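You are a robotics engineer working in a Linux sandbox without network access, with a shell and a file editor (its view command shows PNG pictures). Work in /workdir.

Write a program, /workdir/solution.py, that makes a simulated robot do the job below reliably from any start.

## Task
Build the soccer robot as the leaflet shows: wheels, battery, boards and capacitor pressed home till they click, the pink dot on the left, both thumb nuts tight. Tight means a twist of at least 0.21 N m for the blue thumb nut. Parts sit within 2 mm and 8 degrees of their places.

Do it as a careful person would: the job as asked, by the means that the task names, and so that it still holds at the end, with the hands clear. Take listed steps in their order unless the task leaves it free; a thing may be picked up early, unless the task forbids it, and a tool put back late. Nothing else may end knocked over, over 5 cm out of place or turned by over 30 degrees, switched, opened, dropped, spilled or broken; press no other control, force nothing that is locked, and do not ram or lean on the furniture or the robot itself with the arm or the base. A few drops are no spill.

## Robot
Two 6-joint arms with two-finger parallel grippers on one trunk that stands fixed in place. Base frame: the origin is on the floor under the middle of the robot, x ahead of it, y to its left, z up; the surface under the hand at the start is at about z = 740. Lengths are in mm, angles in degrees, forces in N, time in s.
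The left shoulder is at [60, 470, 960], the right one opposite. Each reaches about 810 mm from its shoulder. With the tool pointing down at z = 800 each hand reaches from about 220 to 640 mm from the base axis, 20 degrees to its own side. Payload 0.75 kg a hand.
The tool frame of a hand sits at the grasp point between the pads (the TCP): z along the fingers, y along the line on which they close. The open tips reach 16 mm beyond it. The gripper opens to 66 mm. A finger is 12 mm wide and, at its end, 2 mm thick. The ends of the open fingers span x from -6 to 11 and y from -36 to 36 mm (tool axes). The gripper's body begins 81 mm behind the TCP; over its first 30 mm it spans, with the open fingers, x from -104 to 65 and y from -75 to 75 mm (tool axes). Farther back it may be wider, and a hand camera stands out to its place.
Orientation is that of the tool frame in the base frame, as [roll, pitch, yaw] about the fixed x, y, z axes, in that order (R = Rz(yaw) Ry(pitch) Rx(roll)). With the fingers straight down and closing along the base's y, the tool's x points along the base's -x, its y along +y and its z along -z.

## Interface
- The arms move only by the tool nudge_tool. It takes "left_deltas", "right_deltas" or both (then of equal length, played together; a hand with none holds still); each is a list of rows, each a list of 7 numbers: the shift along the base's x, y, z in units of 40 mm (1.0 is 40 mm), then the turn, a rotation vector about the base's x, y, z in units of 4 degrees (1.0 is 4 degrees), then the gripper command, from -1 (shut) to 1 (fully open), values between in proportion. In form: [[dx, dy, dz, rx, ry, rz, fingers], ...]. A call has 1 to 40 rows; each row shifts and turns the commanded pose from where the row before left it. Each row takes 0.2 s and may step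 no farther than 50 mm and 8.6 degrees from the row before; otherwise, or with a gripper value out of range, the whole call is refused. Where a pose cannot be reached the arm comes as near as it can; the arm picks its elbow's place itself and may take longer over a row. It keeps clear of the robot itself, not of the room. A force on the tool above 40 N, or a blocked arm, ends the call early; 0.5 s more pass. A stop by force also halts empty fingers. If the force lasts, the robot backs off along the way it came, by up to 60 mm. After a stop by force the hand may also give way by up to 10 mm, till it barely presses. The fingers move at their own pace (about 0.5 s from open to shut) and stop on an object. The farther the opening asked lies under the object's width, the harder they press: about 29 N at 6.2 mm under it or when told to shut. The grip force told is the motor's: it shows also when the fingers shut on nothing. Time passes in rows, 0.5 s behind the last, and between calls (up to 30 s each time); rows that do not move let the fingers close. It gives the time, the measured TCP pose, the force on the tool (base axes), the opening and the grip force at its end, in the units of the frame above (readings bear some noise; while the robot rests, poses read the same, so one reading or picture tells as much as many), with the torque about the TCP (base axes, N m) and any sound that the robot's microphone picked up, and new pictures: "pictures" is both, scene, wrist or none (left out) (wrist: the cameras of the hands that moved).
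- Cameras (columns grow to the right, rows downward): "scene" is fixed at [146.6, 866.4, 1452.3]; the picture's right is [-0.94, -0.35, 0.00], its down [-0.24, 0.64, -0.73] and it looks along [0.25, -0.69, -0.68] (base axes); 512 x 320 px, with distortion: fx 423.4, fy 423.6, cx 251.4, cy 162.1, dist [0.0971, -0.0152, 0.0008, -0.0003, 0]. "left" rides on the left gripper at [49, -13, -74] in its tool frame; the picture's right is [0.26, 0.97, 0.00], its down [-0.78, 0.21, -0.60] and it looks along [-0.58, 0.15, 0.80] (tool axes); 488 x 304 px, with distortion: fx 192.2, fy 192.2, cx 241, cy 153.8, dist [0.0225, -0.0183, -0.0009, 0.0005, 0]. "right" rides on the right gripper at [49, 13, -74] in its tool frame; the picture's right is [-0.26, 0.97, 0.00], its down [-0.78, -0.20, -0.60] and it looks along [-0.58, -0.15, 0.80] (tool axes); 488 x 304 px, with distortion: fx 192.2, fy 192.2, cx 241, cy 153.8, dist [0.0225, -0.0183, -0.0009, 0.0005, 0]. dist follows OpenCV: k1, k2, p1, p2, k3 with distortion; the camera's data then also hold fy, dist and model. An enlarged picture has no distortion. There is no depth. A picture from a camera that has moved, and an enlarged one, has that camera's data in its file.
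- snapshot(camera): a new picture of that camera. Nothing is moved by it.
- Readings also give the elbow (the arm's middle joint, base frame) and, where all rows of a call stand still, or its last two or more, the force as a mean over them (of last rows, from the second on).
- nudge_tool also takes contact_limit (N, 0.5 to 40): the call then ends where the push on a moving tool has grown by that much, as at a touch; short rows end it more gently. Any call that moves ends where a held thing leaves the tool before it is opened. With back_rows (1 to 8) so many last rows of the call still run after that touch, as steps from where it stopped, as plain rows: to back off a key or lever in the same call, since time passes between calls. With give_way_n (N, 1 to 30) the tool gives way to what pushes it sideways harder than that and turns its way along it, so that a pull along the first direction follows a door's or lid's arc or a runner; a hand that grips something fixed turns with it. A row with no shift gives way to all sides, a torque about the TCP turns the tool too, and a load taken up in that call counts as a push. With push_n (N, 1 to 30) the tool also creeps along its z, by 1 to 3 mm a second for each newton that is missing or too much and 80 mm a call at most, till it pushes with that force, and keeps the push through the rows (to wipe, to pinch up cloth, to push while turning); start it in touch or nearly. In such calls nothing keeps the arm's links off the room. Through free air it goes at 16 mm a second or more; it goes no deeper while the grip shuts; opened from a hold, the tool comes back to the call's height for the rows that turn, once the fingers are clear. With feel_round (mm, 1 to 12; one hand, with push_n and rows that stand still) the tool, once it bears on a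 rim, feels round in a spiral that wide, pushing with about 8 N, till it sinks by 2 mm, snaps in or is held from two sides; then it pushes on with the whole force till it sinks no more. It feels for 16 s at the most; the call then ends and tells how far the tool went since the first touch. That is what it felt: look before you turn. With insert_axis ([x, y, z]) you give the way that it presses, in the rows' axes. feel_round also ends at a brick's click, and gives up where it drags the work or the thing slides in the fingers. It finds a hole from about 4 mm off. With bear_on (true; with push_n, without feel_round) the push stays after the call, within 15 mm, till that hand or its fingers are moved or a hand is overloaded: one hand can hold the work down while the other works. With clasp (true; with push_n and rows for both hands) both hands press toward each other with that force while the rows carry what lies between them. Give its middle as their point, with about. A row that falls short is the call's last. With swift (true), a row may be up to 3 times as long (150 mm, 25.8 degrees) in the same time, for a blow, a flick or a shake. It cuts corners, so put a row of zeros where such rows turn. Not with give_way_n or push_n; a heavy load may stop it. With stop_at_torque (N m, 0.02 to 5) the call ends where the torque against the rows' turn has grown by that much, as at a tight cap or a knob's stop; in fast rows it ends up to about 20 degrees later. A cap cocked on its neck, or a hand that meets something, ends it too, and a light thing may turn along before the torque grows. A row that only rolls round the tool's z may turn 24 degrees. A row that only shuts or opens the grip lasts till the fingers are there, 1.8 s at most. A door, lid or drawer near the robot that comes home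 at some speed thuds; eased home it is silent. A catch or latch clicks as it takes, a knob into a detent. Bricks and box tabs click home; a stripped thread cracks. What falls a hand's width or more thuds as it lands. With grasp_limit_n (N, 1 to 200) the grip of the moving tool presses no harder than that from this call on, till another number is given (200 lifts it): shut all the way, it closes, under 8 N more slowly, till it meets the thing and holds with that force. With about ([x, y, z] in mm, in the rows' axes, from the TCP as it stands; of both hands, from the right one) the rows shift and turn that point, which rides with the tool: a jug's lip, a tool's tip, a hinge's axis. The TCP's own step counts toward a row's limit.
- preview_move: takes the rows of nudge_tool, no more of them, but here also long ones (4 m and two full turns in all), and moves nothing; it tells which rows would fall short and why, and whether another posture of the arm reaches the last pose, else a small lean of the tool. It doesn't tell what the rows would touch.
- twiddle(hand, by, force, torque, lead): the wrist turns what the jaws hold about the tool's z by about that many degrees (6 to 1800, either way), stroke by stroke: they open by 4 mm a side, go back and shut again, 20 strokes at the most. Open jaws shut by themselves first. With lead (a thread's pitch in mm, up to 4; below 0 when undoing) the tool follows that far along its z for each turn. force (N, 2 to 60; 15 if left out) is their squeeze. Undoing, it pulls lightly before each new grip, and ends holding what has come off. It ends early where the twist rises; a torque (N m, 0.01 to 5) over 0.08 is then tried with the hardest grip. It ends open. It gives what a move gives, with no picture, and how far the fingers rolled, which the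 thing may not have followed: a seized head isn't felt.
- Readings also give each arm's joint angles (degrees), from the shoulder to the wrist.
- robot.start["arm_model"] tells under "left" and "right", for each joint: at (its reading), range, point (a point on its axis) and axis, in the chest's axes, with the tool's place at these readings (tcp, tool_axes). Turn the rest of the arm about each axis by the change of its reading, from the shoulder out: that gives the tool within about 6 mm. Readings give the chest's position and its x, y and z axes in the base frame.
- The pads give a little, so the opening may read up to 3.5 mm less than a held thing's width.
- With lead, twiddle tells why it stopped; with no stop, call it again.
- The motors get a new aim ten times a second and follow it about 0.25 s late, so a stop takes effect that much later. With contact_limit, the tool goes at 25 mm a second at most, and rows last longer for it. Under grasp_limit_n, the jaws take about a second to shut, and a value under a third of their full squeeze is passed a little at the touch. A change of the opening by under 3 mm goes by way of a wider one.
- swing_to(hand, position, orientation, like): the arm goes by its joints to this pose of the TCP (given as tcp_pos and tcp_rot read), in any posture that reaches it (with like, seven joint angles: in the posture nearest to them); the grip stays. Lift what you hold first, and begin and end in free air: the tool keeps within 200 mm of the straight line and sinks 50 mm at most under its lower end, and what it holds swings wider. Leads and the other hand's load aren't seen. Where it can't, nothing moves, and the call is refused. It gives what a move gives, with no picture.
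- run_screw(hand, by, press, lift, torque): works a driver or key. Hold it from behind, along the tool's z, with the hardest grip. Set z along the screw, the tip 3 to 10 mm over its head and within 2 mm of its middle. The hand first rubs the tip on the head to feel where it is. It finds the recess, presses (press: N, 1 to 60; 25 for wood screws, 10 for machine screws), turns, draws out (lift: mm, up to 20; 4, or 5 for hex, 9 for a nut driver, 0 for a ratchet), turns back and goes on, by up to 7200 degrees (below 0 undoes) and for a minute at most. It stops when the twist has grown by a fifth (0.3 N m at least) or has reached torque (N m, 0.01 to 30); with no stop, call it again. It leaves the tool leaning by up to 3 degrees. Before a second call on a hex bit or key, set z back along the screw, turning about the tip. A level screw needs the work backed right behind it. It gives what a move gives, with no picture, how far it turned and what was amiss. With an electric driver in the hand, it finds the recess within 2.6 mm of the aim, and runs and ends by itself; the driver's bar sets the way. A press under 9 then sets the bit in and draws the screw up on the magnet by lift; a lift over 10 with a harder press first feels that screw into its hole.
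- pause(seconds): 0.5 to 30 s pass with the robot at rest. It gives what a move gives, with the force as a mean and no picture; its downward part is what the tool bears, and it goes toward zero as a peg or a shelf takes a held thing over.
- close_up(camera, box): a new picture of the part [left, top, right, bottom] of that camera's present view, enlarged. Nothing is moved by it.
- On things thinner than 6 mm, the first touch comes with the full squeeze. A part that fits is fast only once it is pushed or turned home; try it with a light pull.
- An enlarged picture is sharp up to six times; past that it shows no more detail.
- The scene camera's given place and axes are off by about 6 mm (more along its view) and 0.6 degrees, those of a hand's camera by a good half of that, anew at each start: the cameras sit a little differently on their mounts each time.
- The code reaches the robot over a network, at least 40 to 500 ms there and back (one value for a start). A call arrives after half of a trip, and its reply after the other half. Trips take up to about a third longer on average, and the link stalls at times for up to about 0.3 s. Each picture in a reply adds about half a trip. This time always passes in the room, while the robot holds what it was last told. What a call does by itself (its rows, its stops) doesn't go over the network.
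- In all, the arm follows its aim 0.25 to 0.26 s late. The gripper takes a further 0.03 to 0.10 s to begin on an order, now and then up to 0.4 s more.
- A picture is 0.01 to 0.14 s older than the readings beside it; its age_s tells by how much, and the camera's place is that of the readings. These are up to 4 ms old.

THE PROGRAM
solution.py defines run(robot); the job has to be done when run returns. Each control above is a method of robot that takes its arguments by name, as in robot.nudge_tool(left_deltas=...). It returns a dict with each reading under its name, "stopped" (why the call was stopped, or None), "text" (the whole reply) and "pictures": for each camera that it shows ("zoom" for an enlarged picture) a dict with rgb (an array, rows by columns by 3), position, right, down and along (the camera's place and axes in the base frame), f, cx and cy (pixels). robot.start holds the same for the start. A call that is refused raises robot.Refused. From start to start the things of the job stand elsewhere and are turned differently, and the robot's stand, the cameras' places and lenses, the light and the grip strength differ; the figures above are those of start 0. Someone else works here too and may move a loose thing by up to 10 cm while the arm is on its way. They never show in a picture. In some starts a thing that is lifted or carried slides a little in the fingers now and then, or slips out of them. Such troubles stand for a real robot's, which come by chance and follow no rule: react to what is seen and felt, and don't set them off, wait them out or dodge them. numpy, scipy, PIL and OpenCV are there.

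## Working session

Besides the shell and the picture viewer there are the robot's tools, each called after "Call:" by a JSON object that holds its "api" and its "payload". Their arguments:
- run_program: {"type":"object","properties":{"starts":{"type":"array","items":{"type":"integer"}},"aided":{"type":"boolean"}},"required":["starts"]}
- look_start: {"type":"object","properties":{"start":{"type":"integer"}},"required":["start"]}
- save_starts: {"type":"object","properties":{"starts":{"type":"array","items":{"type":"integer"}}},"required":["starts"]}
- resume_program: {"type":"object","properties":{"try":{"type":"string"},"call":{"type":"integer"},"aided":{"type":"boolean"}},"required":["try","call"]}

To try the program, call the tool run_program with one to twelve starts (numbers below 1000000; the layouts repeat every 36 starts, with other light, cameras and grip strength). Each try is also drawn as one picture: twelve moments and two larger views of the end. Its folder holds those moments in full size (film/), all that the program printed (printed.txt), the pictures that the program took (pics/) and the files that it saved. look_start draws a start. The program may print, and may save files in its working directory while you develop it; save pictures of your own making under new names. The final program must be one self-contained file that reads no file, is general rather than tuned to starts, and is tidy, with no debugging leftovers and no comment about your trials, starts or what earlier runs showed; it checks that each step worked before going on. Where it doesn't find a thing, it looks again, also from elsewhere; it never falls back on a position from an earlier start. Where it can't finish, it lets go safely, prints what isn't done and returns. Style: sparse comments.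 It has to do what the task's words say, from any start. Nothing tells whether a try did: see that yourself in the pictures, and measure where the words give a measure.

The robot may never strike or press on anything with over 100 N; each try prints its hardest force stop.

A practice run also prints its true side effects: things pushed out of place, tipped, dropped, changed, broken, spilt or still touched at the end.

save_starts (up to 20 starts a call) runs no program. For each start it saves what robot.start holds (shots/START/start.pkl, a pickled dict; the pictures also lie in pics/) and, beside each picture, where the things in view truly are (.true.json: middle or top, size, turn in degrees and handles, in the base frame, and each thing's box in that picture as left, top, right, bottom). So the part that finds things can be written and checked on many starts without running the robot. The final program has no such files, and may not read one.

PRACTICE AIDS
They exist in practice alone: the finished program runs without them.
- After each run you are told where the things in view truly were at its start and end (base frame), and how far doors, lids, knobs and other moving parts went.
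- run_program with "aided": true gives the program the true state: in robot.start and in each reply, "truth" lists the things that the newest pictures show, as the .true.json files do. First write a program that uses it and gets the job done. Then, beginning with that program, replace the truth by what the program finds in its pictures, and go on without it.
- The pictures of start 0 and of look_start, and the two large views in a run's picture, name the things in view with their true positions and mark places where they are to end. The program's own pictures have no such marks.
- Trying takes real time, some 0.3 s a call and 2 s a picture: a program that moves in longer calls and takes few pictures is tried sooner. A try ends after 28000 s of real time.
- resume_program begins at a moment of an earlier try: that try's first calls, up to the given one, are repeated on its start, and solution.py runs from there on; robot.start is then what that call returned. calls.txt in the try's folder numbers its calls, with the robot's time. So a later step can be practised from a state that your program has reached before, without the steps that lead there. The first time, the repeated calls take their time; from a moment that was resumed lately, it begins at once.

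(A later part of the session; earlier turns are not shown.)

```bash
cd /workdir && ls -la . dev runs && cat mk && wc -l dev/*.py && cat dev/kin.py
```

```text
.:
total 124
drwxr-xr-x  9 agent agent  4096 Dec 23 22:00 .
drwxr-xr-x 22 root  root   4096 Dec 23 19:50 ..
drwxr-xr-x  2 agent agent  4096 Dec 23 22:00 __pycache__
drwxr-xr-x  2 agent agent  4096 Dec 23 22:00 dev
-rwxr-xr-x  1 agent agent   173 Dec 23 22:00 mk
drwxr-xr-x  2 agent agent  4096 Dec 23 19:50 pics
-rwxr-xr-x  1 agent agent    79 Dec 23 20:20 py
drwxr-xr-x 20 agent agent  4096 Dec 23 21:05 runs
drwxr-xr-x 22 agent agent  4096 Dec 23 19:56 shots
-rw-r--r--  1 agent agent 80967 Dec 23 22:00 solution.py
drwxr-xr-x  3 agent agent  4096 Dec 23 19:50 start0
drwxr-xr-x  2 agent agent  4096 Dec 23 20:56 v

dev:
total 248
drwxr-xr-x 2 agent agent  4096 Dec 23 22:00 .
drwxr-xr-x 9 agent agent  4096 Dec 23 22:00 ..
-rw-r--r-- 1 agent agent   254 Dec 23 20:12 a2.py
-rw-r--r-- 1 agent agent   647 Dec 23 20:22 a3.py
-rw-r--r-- 1 agent agent  9704 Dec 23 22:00 arm.py
-rw-r--r-- 1 agent agent  2951 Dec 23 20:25 arm0.py
-rw-r--r-- 1 agent agent  2789 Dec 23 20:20 b1.py
-rw-r--r-- 1 agent agent  3011 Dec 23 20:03 base.py
-rw-r--r-- 1 agent agent  1852 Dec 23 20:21 c1.py
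-rw-r--r-- 1 agent agent  1121 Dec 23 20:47 c2.py
-rw-r--r-- 1 agent agent  1316 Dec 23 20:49 c3.py
-rw-r--r-- 1 agent agent  1409 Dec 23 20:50 c4.py
-rw-r--r-- 1 agent agent  1308 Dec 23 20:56 c5.py
-rw-r--r-- 1 agent agent  1893 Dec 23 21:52 feas.py
-rw-r--r-- 1 agent agent   586 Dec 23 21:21 feas2.py
-rw-r--r-- 1 agent agent 16393 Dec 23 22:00 job.py
-rw-r--r-- 1 agent agent  2974 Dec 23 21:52 kin.py
-rw-r--r-- 1 agent agent   998 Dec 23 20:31 lay.py
-rw-r--r-- 1 agent agent  2317 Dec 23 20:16 m_chassis.py
-rw-r--r-- 1 agent agent  2935 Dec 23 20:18 m_deck.py
-rw-r--r-- 1 agent agent  6196 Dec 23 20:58 m_parts.py
-rw-r--r-- 1 agent agent   768 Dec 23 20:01 mont.py
-rw-r--r-- 1 agent agent 10575 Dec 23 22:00 parts.py
-rw-r--r-- 1 agent agent 18738 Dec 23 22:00 plan.py
-rw-r--r-- 1 agent agent   961 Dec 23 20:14 rect.py
-rw-r--r-- 1 agent agent   575 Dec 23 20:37 s1.py
-rw-r--r-- 1 agent agent   500 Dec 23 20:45 s2.py
-rw-r--r-- 1 agent agent   333 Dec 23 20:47 s3.py
-rw-r--r-- 1 agent agent  1127 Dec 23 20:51 s4.py
-rw-r--r-- 1 agent agent  2774 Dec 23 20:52 s5.py
-rw-r--r-- 1 agent agent  1190 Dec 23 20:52 s6.py
-rw-r--r-- 1 agent agent  1745 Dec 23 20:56 s7.py
-rw-r--r-- 1 agent agent   414 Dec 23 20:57 s8.py
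-rw-r--r-- 1 agent agent  2195 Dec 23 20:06 t1.py
-rw-r--r-- 1 agent agent  1176 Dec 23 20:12 t2.py
-rw-r--r-- 1 agent agent  1607 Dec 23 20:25 t3.py
-rw-r--r-- 1 agent agent  2932 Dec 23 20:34 t4.py
-rw-r--r-- 1 agent agent  2573 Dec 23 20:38 t5.py
-rw-r--r-- 1 agent agent  2120 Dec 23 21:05 t6.py
-rw-r--r-- 1 agent agent  1658 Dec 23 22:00 t7.py
-rw-r--r-- 1 agent agent  3671 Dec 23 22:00 tools.py
-rw-r--r-- 1 agent agent  2238 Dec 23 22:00 trace.py
-rw-r--r-- 1 agent agent   819 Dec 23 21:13 truth.py
-rw-r--r-- 1 agent agent 17868 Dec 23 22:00 vis.py
-rw-r--r-- 1 agent agent  1064 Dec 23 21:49 x.py

runs:
total 80
drwxr-xr-x 20 agent agent 4096 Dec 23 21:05 .
drwxr-xr-x  9 agent agent 4096 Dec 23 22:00 ..
drwxr-xr-x  3 agent agent 4096 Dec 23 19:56 002_start1
drwxr-xr-x  4 agent agent 4096 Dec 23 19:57 003_start0
drwxr-xr-x  4 agent agent 4096 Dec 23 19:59 004_start0
drwxr-xr-x  4 agent agent 4096 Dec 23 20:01 005_start0
drwxr-xr-x  4 agent agent 4096 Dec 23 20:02 006_start0
drwxr-xr-x  4 agent agent 4096 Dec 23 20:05 007_start0
drwxr-xr-x  4 agent agent 4096 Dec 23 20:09 008_start0
drwxr-xr-x  4 agent agent 4096 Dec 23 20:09 008_start13
drwxr-xr-x  4 agent agent 4096 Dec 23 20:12 009_start0
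drwxr-xr-x  4 agent agent 4096 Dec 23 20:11 009_start1
drwxr-xr-x  4 agent agent 4096 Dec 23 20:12 009_start2
drwxr-xr-x  4 agent agent 4096 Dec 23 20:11 009_start3
drwxr-xr-x  4 agent agent 4096 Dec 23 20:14 010_start1
drwxr-xr-x  4 agent agent 4096 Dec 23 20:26 011_start0
drwxr-xr-x  4 agent agent 4096 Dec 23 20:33 012_start0
drwxr-xr-x  4 agent agent 4096 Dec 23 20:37 013_start0
drwxr-xr-x  4 agent agent 4096 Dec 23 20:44 014_start0
drwxr-xr-x  4 agent agent 4096 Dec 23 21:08 015_start0
#!/bin/bash
cd /workdir/dev; cat kin.py vis.py parts.py arm.py plan.py $(ls find.py 2>/dev/null) job.py trace.py "$@" > ../solution.py; python3 -m py_compile ../solution.py
     5 dev/a2.py
    12 dev/a3.py
   213 dev/arm.py
    50 dev/arm0.py
    48 dev/b1.py
    59 dev/base.py
    27 dev/c1.py
    19 dev/c2.py
    22 dev/c3.py
    25 dev/c4.py
    20 dev/c5.py
    30 dev/feas.py
    10 dev/feas2.py
   312 dev/job.py
    92 dev/kin.py
    14 dev/lay.py
    36 dev/m_chassis.py
    47 dev/m_deck.py
    91 dev/m_parts.py
    17 dev/mont.py
   253 dev/parts.py
   380 dev/plan.py
    17 dev/rect.py
    11 dev/s1.py
     9 dev/s2.py
     6 dev/s3.py
    19 dev/s4.py
    38 dev/s5.py
    17 dev/s6.py
    26 dev/s7.py
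     5 dev/s8.py
    35 dev/t1.py
    18 dev/t2.py
    27 dev/t3.py
    45 dev/t4.py
    42 dev/t5.py
    38 dev/t6.py
    26 dev/t7.py
    66 dev/tools.py
    34 dev/trace.py
    10 dev/truth.py
   341 dev/vis.py
    14 dev/x.py
  2626 total
from collections import namedtuple
from functools import lru_cache

import numpy as np
import cv2
from scipy.spatial import ConvexHull, cKDTree
from scipy.spatial.transform import Rotation as Rot

X, Y, Z = np.eye(3)
DOWN = np.diag([-1., 1., -1.])


class Trouble(Exception):
    """A step did not go as planned."""


def unit(v):
    v = np.asarray(v, float)
    return v / np.maximum(np.linalg.norm(v, axis=-1, keepdims=True), 1e-9)


def turn(vec):
    """Rotation matrix of a rotation vector in degrees."""
    return cv2.Rodrigues(np.radians(np.asarray(vec, float)))[0]


def rotvec(R):
    return Rot.from_matrix(R[..., :3, :3]).as_rotvec(degrees=True)


def pose(p=(0, 0, 0), R=None):
    T = np.eye(4)
    T[:3, 3] = p
    if R is not None:
        T[:3, :3] = R
    return T


def spin(axis, deg, p=(0, 0, 0)):
    return pose(p, turn(np.asarray(axis) * deg))


def inv(T):
    return np.linalg.inv(T)


def apply(T, P):
    return np.asarray(P, float) @ T[:3, :3].T + T[:3, 3]


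SHOULDER = {'left': np.array([60, 470, 960.]), 'right': np.array([60, -470, 960.])}
SIGNS = {'left': np.array([-1, 1, 1, -1, 1, -1.]), 'right': np.ones(6)}
UPPER, FORE, HAND = np.array([60, 0, 300.]), 300., 199.8
AXES = np.array([Z, Y, Y, Z, Y, Z])
LINKS = np.array([0 * Z, UPPER, FORE * Z, 0 * Z, 0 * Z, HAND * Z])


def chain(side, q):
    """Joint origins, joint axes and tool pose for the six joint angles."""
    R, p, points, axes = np.eye(3), SHOULDER[side], [], []
    for a, axis, link in zip(q, AXES, LINKS):
        points.append(p)
        axes.append(R @ axis)
        R = R @ turn(axis * a)
        p = p + R @ link
    return np.array(points), np.array(axes), pose(p, R)


def fk(side, q):
    return chain(side, q)[2]


def jacobian(side, q):
    """Tool shift (mm) and turn (degrees) for one degree of each joint."""
    points, axes, T = chain(side, q)
    return np.vstack([np.radians(np.cross(axes, T[:3, 3] - points)).T, axes.T])


def ik(side, T):
    """Joint angles for one tool pose or a stack of them; NaN where out of reach."""
    w = T[..., :3, 3] - HAND * T[..., :3, 2] - SHOULDER[side]
    upper, crook = np.linalg.norm(UPPER), np.arctan2(UPPER[0], UPPER[2])
    head = np.arctan2(w[..., 1], w[..., 0])
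    c = ((w ** 2).sum(-1) - upper ** 2 - FORE ** 2) / (2 * upper * FORE)
    bend = np.arccos(np.where(np.abs(c) <= 1, c, np.nan))
    lift = np.arctan2(np.hypot(w[..., 0], w[..., 1]), w[..., 2]) - np.arctan2(FORE * np.sin(bend), upper + FORE * c)
    ch, sh, cp, sp = np.cos(head), np.sin(head), np.cos(lift + bend), np.sin(lift + bend)
    fore = np.stack([np.stack([ch * cp, sh * cp, -sp], -1), np.stack([-sh, ch, 0 * ch], -1),
                     np.stack([ch * sp, sh * sp, cp], -1)], -2)
    M = fore @ T[..., :3, :3]
    return np.degrees(np.stack([head, lift - crook, bend + crook, np.arctan2(M[..., 1, 2], M[..., 0, 2]),
                                np.arccos(np.clip(M[..., 2, 2], -1, 1)), np.arctan2(M[..., 2, 1], -M[..., 2, 0])], -1))
```

```bash
cd /workdir && cat dev/vis.py
```

```text
# ---------------------------------------------------------------- shapes and pictures

# Colour of each material, and how far that colour can be trusted (metal mirrors its surroundings).
MATERIALS = {
    'table': (105, 125, 155, 1), 'black': (32, 30, 33, 1), 'mat': (58, 55, 60, 1), 'plate': (150, 143, 153, 1),
    'brass': (120, 98, 50, 1), 'steel': (115, 115, 125, 0), 'green': (42, 92, 66, 1), 'yellow': (190, 150, 35, 1),
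    'red': (140, 42, 48, 1), 'blue': (35, 75, 160, 1), 'orange': (195, 85, 35, 1), 'white': (185, 178, 180, 1),
    'pink': (215, 90, 165, 1), 'lime': (55, 165, 75, 1), 'beige': (145, 135, 132, 1), 'hole': (28, 28, 32, 1),
    'grey': (140, 135, 145, 1), 'any': (105, 115, 130, 0), 'finger': (25, 25, 27, 1)}
NAMES = list(MATERIALS)
COLOURS = np.array([MATERIALS[n] for n in NAMES], float)
EYE = np.eye(4)


def thin(P, gap):
    return P[np.unique(np.round(P / gap).astype(np.int64) @ (1, 10 ** 4, 10 ** 8), return_index=True)[1]]


class Shape:
    """A rigid body made of convex hulls and cylinders."""

    def __init__(self):
        self.hulls, self.segs, self.cyls, self.corners = [], [], [], []

    def hull(self, points, mat, T=EYE, edges=True):
        points = apply(T, points)
        h = ConvexHull(points)
        eq = h.equations
        planes = eq[np.unique(np.round(eq, 4) + 0., axis=0, return_index=True)[1]]
        self.hulls.append((np.resize(planes, (max(8, len(planes)), 4)), NAMES.index(mat)))
        self.corners.append(points)
        found = {tuple(sorted(np.delete(h.simplices[i], k))) for i in range(len(eq)) for k in range(3)
                 if eq[i, :3] @ eq[h.neighbors[i, k], :3] < 0.93}
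        if edges:
            self.segs += [points[list(e)] for e in sorted(found)]

    def prism(self, outline, z0, z1, mat, T=EYE, edges=True):
        self.hull([(x, y, z) for z in (z0, z1) for x, y in outline], mat, T, edges)

    def box(self, x0, x1, y0, y1, z0, z1, mat, T=EYE, edges=True):
        self.prism([(x0, y0), (x1, y0), (x1, y1), (x0, y1)], z0, z1, mat, T, edges)

    def cyl(self, r, z0, z1, mat, T=EYE, edges='bts'):
        """A cylinder along z; edges names which of bottom rim, top rim and sides may be looked for."""
        self.cyls.append((T @ pose((0, 0, z0)), r, z1 - z0, NAMES.index(mat), edges))
        ring = np.radians(np.arange(0, 360, 30))
        self.corners.append(apply(T, [(r * np.cos(a), r * np.sin(a), z) for z in (z0, z1) for a in ring]))

    def dot(self, r, x, y, z, mat, T=EYE):
        self.cyl(r, z - 0.05, z + 0.05, mat, T @ pose((x, y, 0)), 't')

    def done(self):
        self.groups = [(np.array([p for p, _ in self.hulls if len(p) == n], np.float32), np.array([m for p, m in self.hulls if len(p) == n]))
                       for n in {len(p) for p, _ in self.hulls}]
        self.segs = np.array(self.segs).reshape(-1, 2, 3)
        self.tips = points = np.vstack(self.corners)
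        self.lo, self.hi = points.min(0), points.max(0)
        self.mid = (self.lo + self.hi) / 2
        self.radius = np.linalg.norm(points - self.mid, axis=1).max()
        return self

    def cast(self, eye, rays):
        """Distance, material and normal of the first surface along each unit ray."""
        n = len(rays)
        depth, mat, normal = np.full(n, np.inf), np.zeros(n, int), np.zeros((n, 3))
        to = self.mid - eye
        near = np.flatnonzero(to @ to - np.maximum(rays @ to, 0) ** 2 <= self.radius ** 2)
        if not len(near):
            return depth, mat, normal
        D = rays[near]
        best, m, nor = depth[near], mat[near], normal[near]
        for planes, materials in self.groups:
            den = (planes.reshape(-1, 4)[:, :3] @ D.T.astype(np.float32)).reshape(*planes.shape[:2], -1)
            den[np.abs(den) < 1e-7] = 1e-7
            t = -(planes[..., :3] @ eye + planes[..., 3]).astype(np.float32)[..., None] / den
            entry = np.where(den < 0, t, -np.inf)
            t_in = entry.max(1)
            t_in[(t_in > np.where(den > 0, t, np.inf).min(1)) | (t_in < 0)] = np.inf
            hit = np.flatnonzero(t_in.min(0) < best)
            k = t_in[:, hit].argmin(0)
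            best[hit], m[hit], nor[hit] = t_in[k, hit], materials[k], planes[k, entry[k, :, hit].argmax(1), :3]
        for T, r, h, material, _ in self.cyls:
            o, d = (eye - T[:3, 3]) @ T[:3, :3], D @ T[:3, :3]
            a, b = d[:, 0] ** 2 + d[:, 1] ** 2 + 1e-12, d[:, :2] @ o[:2]
            disc = b * b - a * (o[:2] @ o[:2] - r * r)
            root = np.sqrt(np.maximum(disc, 0))
            dz = np.where(np.abs(d[:, 2]) < 1e-9, 1e-9, d[:, 2])
            za, zb = -o[2] / dz, (h - o[2]) / dz
            side, cap = (-b - root) / a, np.minimum(za, zb)
            t = np.maximum(side, cap)
            hit = np.flatnonzero((disc > 0) & (t > 0) & (t < np.minimum((-b + root) / a, np.maximum(za, zb))) & (t < best))
            radial = (o + d[hit] * t[hit, None]) * (1 / r, 1 / r, 0)
            nor[hit] = np.where((side > cap)[hit, None], radial, -np.sign(dz[hit, None]) * Z) @ T[:3, :3].T
            best[hit], m[hit] = t[hit], material
        depth[near], mat[near], normal[near] = best, m, nor
        return depth, mat * np.isfinite(depth), normal

    def surface(self, gap):
        """Points all over the outside, about gap apart."""
        grid = np.mgrid[-self.radius:self.radius:gap * 0.7, -self.radius:self.radius:gap * 0.7].reshape(2, -1).T
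        points = [self.outline(self.mid + 500, gap)[0]]
        for R in (turn(v) for v in (0 * X, 180 * X, 80 * X, -80 * X, 80 * Y, -80 * Y)):
            eye = self.mid + 2000 * R[:, 2]
            rays = unit(self.mid + grid @ R[:, :2].T - eye)
            depth = self.cast(eye, rays)[0]
            points.append(eye + (rays * np.minimum(depth, 1e4)[:, None])[np.isfinite(depth)])
        return thin(np.vstack(points), gap)

    def gaps(self, P):
        """Roughly the distance of each point from the hulls; below zero inside."""
        P = np.vstack([P.T, np.ones(len(P))]).astype(np.float32)
        return np.min([(planes.reshape(-1, 4) @ P).reshape(*planes.shape[:2], -1).max(1).min(0) for planes, _ in self.groups], 0)

    def outline(self, eye, gap, counts=None):
        """Points and tangents on all edges and cylinder flanks, about gap apart."""
        segs, rims = [self.segs], []
        for T, r, h, _, edges in self.cyls:
            rims += [(T, r, z) for z, e in ((0, 'b'), (h, 't')) if e in edges]
            if 's' in edges:
                o = (eye - T[:3, 3]) @ T[:3, :3]
                half = np.arccos(min(1, r / max(np.hypot(o[0], o[1]), 1e-6)))
                for a in np.arctan2(o[1], o[0]) + np.array([half, -half]):
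                    segs.append(apply(T, [(r * np.cos(a), r * np.sin(a), z) for z in (0, h)])[None])
        segs = np.concatenate(segs)
        span = segs[:, 1] - segs[:, 0]
        if counts is None:
            counts = (np.round(np.linalg.norm(span, axis=1) / gap).astype(int),
                      [max(8, int(2 * np.pi * r / gap)) for _, r, _ in rims])
        k = np.repeat(np.arange(len(segs)), counts[0])
        along = (np.arange(len(k)) - (np.cumsum(counts[0]) - counts[0])[k] + .5) / counts[0][k]
        points, tangents = [segs[k, 0] + span[k] * along[:, None]], [unit(span[k])]
        for (T, r, z), n in zip(rims, counts[1]):
            a = np.arange(n) * 2 * np.pi / n
            points.append(apply(T, np.c_[r * np.cos(a), r * np.sin(a), z + 0 * a]))
            tangents.append(np.c_[-np.sin(a), np.cos(a), 0 * a] @ T[:3, :3].T)
        return np.vstack(points), np.vstack(tangents), counts


class View:
    """An undistorted picture and the pose of its camera."""

    def __init__(self, pic, T=None):
        self.f, self.c = float(pic['f']), np.array([pic['cx'], pic['cy']], float)
        rgb = np.ascontiguousarray(pic['rgb'])
        if pic.get('dist') is not None:
            K = np.array([[self.f, 0, self.c[0]], [0, self.f, self.c[1]], [0, 0, 1]])
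            maps = cv2.initUndistortRectifyMap(K, np.asarray(pic['dist'], float), None, K, rgb.shape[1::-1], cv2.CV_32FC1)
            rgb = cv2.remap(rgb, *maps, cv2.INTER_CUBIC, borderMode=cv2.BORDER_REPLICATE)
        self.rgb = rgb
        self.size = np.array(rgb.shape[1::-1])
        u, _, v = np.linalg.svd(np.array([pic['right'], pic['down'], pic['along']], float).T)
        self.read = pose(pic['position'], u @ v)
        self.T = self.read if T is None else T
        self.blurs, self.on_table = {}, True

    def smooth(self, sigma):
        if sigma not in self.blurs:
            self.blurs[sigma] = cv2.GaussianBlur(self.rgb.astype(np.float32), (0, 0), sigma)
        return self.blurs[sigma]

    def at(self, uv, sigma):
        flat = np.asarray(uv, np.float32).reshape(len(uv), -1, 2)
        got = cv2.remap(self.smooth(sigma), flat[..., 0], flat[..., 1], cv2.INTER_LINEAR, borderMode=cv2.BORDER_REPLICATE)
        return got.reshape(*np.shape(uv)[:-1], 3)

    def project(self, P):
        p = (np.asarray(P, float) - self.T[:3, 3]) @ self.T[:3, :3]
        return p[..., :2] / np.maximum(p[..., 2:], 1) * self.f + self.c

    def rays(self, uv):
        xy = (np.asarray(uv, float) - self.c) / self.f
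        return unit(np.concatenate([xy, np.ones_like(xy[..., :1])], -1)) @ self.T[:3, :3].T

    def inside(self, uv, margin=3):
        return ((uv >= margin) & (uv <= self.size - 1 - margin)).all(-1)


def render(view, things, uv):
    """Depth, material, normal and index of the thing seen at each pixel."""
    rays, eye = view.rays(uv), view.T[:3, 3]
    depth, mat, who = np.full(len(uv), np.inf), np.zeros(len(uv), int), np.full(len(uv), -1)
    normal = np.tile(Z, (len(uv), 1))
    for i, (shape, T) in enumerate(things):
        d, m, n = shape.cast((eye - T[:3, 3]) @ T[:3, :3], rays @ T[:3, :3])
        k = d < depth
        depth[k], mat[k], normal[k], who[k] = d[k], m[k], n[k] @ T[:3, :3].T, i
    mat[(who < 0) & ((rays[:, 2] > -0.25) | (not view.on_table))] = NAMES.index('any')
    return depth, mat, normal, who


def shade(mat, normal):
    return COLOURS[mat, :3] * (0.72 + 0.28 * normal[:, 2:])


class Edges:
    """The edge points of a shape that a view should show, with the colour step expected across each."""

    def __init__(self, view, shape, T, others=(), gap=4., most=900):
        self.view = view
        eye = apply(inv(T), view.T[:3, 3])
        pixel = max(np.linalg.norm(eye - shape.mid) - shape.radius / 3, 40) / view.f
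        P, tangent, self.counts = shape.outline(eye, gap * pixel)
        W = apply(T, P)
        uv = view.project(W)
        run = view.project(W + 0.2 * tangent @ T[:3, :3].T) - uv
        keep = np.flatnonzero(view.inside(uv) & (np.linalg.norm(run, axis=1) > 0.05 / pixel))
        if len(keep) > 3 * most:
            keep = keep[np.linspace(0, len(keep) - 1, 3 * most).astype(int)]
        across = unit(run[keep]) @ np.array([[0, 1], [-1, 0]])
        depth, mat, normal, who = (a.reshape(2, len(keep), *a.shape[1:]) for a in render(
            view, [(shape, T), *others], np.vstack([uv[keep] - 1.2 * across, uv[keep] + 1.2 * across])))
        far = np.linalg.norm(W[keep] - view.T[:3, 3], axis=1)
        facing = np.abs((normal * unit(W[keep] - view.T[:3, 3])).sum(-1))
        hidden = ((far - depth) * np.maximum(facing, 0.15) > 0.5 + 3.5 * pixel).any(0)
        step = shade(mat[1], normal[1]) - shade(mat[0], normal[0])
        sure = COLOURS[mat, 3].min(0) > 0
        same = mat[0] == mat[1]
        crease = same & ((normal[0] * normal[1]).sum(1) < 0.8)
        size = np.linalg.norm(step, axis=1)
        seen = ~hidden & (who == 0).any(0) & (~same | crease) & (~sure | (size > 13))
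        seen &= ~(same & ~sure)
        pick = np.flatnonzero(seen)
        self.index, self.P, self.tangent = keep[pick], P[keep[pick]], tangent[keep[pick]]
        self.step = unit(step[pick]) * (sure & ~same)[pick, None]
        self.weight = np.where(same[pick], 0.4, np.where(sure[pick], 1., 0.6))

    def within(self, T):
        self.P, self.tangent = apply(T, self.P), self.tangent @ T[:3, :3].T
        return self

    def place(self, T):
        W = apply(T, self.P)
        uv = self.view.project(W)
        return W, uv, unit(self.view.project(W + 0.2 * self.tangent @ T[:3, :3].T) - uv) @ np.array([[0, 1], [-1, 0]])

    def strength(self, before, after):
        """How much a colour step looks like the expected one, from 0 to 1."""
        g = (after - before) / np.sqrt((after + before).mean(-1, keepdims=True) / 200 + 0.1)
        step = self.step.reshape(len(g), *[1] * (g.ndim - 2), 3)
        size = np.linalg.norm(g, axis=-1)
        s = np.where(step.any(-1), np.maximum(1.4 * (g * step).sum(-1) - 0.4 * size, 0), 0.8 * size)
        return s / (s + 14), s

    def search(self, T, reach, sigma):
        """Offset (pixels) and quality of the best matching step across each edge point."""
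        W, uv, across = self.place(T)
        stride = max(0.5, sigma / 2)
        n = int(np.ceil(reach / stride)) + 1
        lag = max(1, round(sigma / stride))
        s = np.arange(-n - lag, n + lag + 1) * stride
        line = self.view.at(uv[:, None] + s[:, None] * across[:, None], sigma)
        quality, raw = self.strength(line[:, :-2 * lag], line[:, 2 * lag:])
        s = s[lag + 1:-lag - 1]
        a, b, c = raw[:, :-2], raw[:, 1:-1], raw[:, 2:]
        score = quality[:, 1:-1] * ((b >= a) & (b > c)) * np.exp(-0.7 * (s / reach) ** 2)
        i, k = np.arange(len(uv)), score.argmax(1)
        a, b, c = a[i, k], b[i, k], c[i, k]
        offset = s[k] + stride * np.clip(0.5 * (a - c) / np.minimum(a - 2 * b + c, -1e-6), -.5, .5)
        quality = np.where((score[i, k] > 0) & (b > 4), quality[i, k + 1], 0)
        return W, uv, across, offset, quality * self.view.inside(uv + offset[:, None] * across, 2)

    def shift(self, T, reach):
        """The picture shift within reach that lays the edges best, and its score."""
        if len(self.P) < 8:
            return np.zeros(2), 0.
        _, uv, across = self.place(T)
        stride = max(1, round(reach / 9))
        sigma = max(1., 0.8 * stride)
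        grid = np.mgrid[-reach:reach + .1:stride, -reach:reach + .1:stride].reshape(2, -1).T
        spots = uv[:, None] + grid
        quality, _ = self.strength(*(self.view.at(spots + k * sigma * across[:, None], sigma) for k in (-1, 1)))
        score = self.weight @ (quality * self.view.inside(spots, 0)) / self.weight.sum()
        best = np.argmax(score * (1 - 0.1 * (grid ** 2).sum(1) / reach ** 2))
        return grid[best], score[best]


def nudged(T, delta, centre):
    """T shifted by delta[:3] and turned by delta[3:] degrees about centre."""
    R = turn(delta[3:])
    return pose(centre + delta[:3] - R @ centre, R) @ T


def edge_rows(view, W, across, centre):
    """Pixels that each edge point moves across its edge per mm and per degree of the shape."""
    p = (W - view.T[:3, 3]) @ view.T[:3, :3]
    g = np.c_[across, -(across * p[:, :2]).sum(1) / p[:, 2]] * (view.f / p[:, 2:]) @ view.T[:3, :3].T
    return np.c_[g, np.radians(np.cross(W - centre, g))]


def spread(slack, T=EYE):
    """Covariance of a pose that may be off by slack (mm, degrees) along the axes of T."""
    R = np.kron(np.eye(2), T[:3, :3])
    return R @ np.diag(np.square(slack)) @ R.T


def fit(views, shape, T, others=(), slack=(10, 10, 10, 5, 5, 5), reach=6., hunt=0., riders=()):
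    """Lay the edges of a shape and of its riders on the pictures. slack is the spread of the guess T, reach how far
    edges are looked for and hunt how far the whole is first slid (mm). Gives pose, share of edges found, covariance."""
    prior = np.linalg.inv(slack if np.ndim(slack) == 2 else spread(slack))
    guess = T
    scale = [v.f / np.linalg.norm(apply(T, shape.mid) - v.T[:3, 3]) for v in views]
    if hunt:
        view, centre = views[0], apply(T, shape.mid)
        e = Edges(view, shape, T, others, gap=max(4., shape.radius * scale[0] / 14), most=150)
        uv = view.project(centre)
        a, b = view.rays(np.array([uv, uv + e.shift(T, hunt * scale[0])[0]]))
        T = pose((b - a) * np.linalg.norm(centre - view.T[:3, 3])) @ T
    px = [max(2., reach * k) for k in scale]
    stages = int(np.ceil(np.log(max(px) / 2) / np.log(1.7))) + 2
    share, H = 0., prior
    for stage in range(stages):
        if stage in (0, 2, stages - 1):
            bodies = [(shape, T), *((s, T @ offset) for s, offset in riders)]
            edges = [Edges(v, *body, [*bodies[:k], *bodies[k + 1:], *others]).within(inv(T) @ body[1])
                     for v in views for k, body in enumerate(bodies)]
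        found = []
        for e in edges:
            r = max(2., px[views.index(e.view)] / 1.7 ** stage)
            if len(e.P):
                _, uv, across, offset, quality = e.search(T, r, 1. if r < 7 else 2.)
                found.append((e, uv + offset[:, None] * across, across, quality, r))
        if sum(len(f[1]) for f in found) < 12:
            return T, 0., np.linalg.inv(prior)
        for inner in range(4):
            centre = apply(T, shape.mid)
            off = np.r_[centre - apply(guess, shape.mid), rotvec(T[:3, :3] @ guess[:3, :3].T)]
            H, g, hits, total = prior.copy(), -prior @ off, 0, 0
            for e, goal, across, quality, r in found:
                W = apply(T, e.P)
                miss = ((goal - e.view.project(W)) * across).sum(1)
                width = max(0.6, r * 0.5 / 1.4 ** inner)
                w = e.weight * quality / (1 + (miss / width) ** 2) ** 2 / (3 * width ** 2)
                J = edge_rows(e.view, W, across, centre)
                H, g = H + J.T @ (J * w[:, None]), g + J.T @ (w * miss)
                hits += (e.weight * (quality > 0.25) * (np.abs(miss) < 1.3)).sum()
                total += e.weight.sum()
            T = nudged(T, np.linalg.solve(H, g), centre)
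        share = hits / total
    return T, share, np.linalg.inv(H)
```

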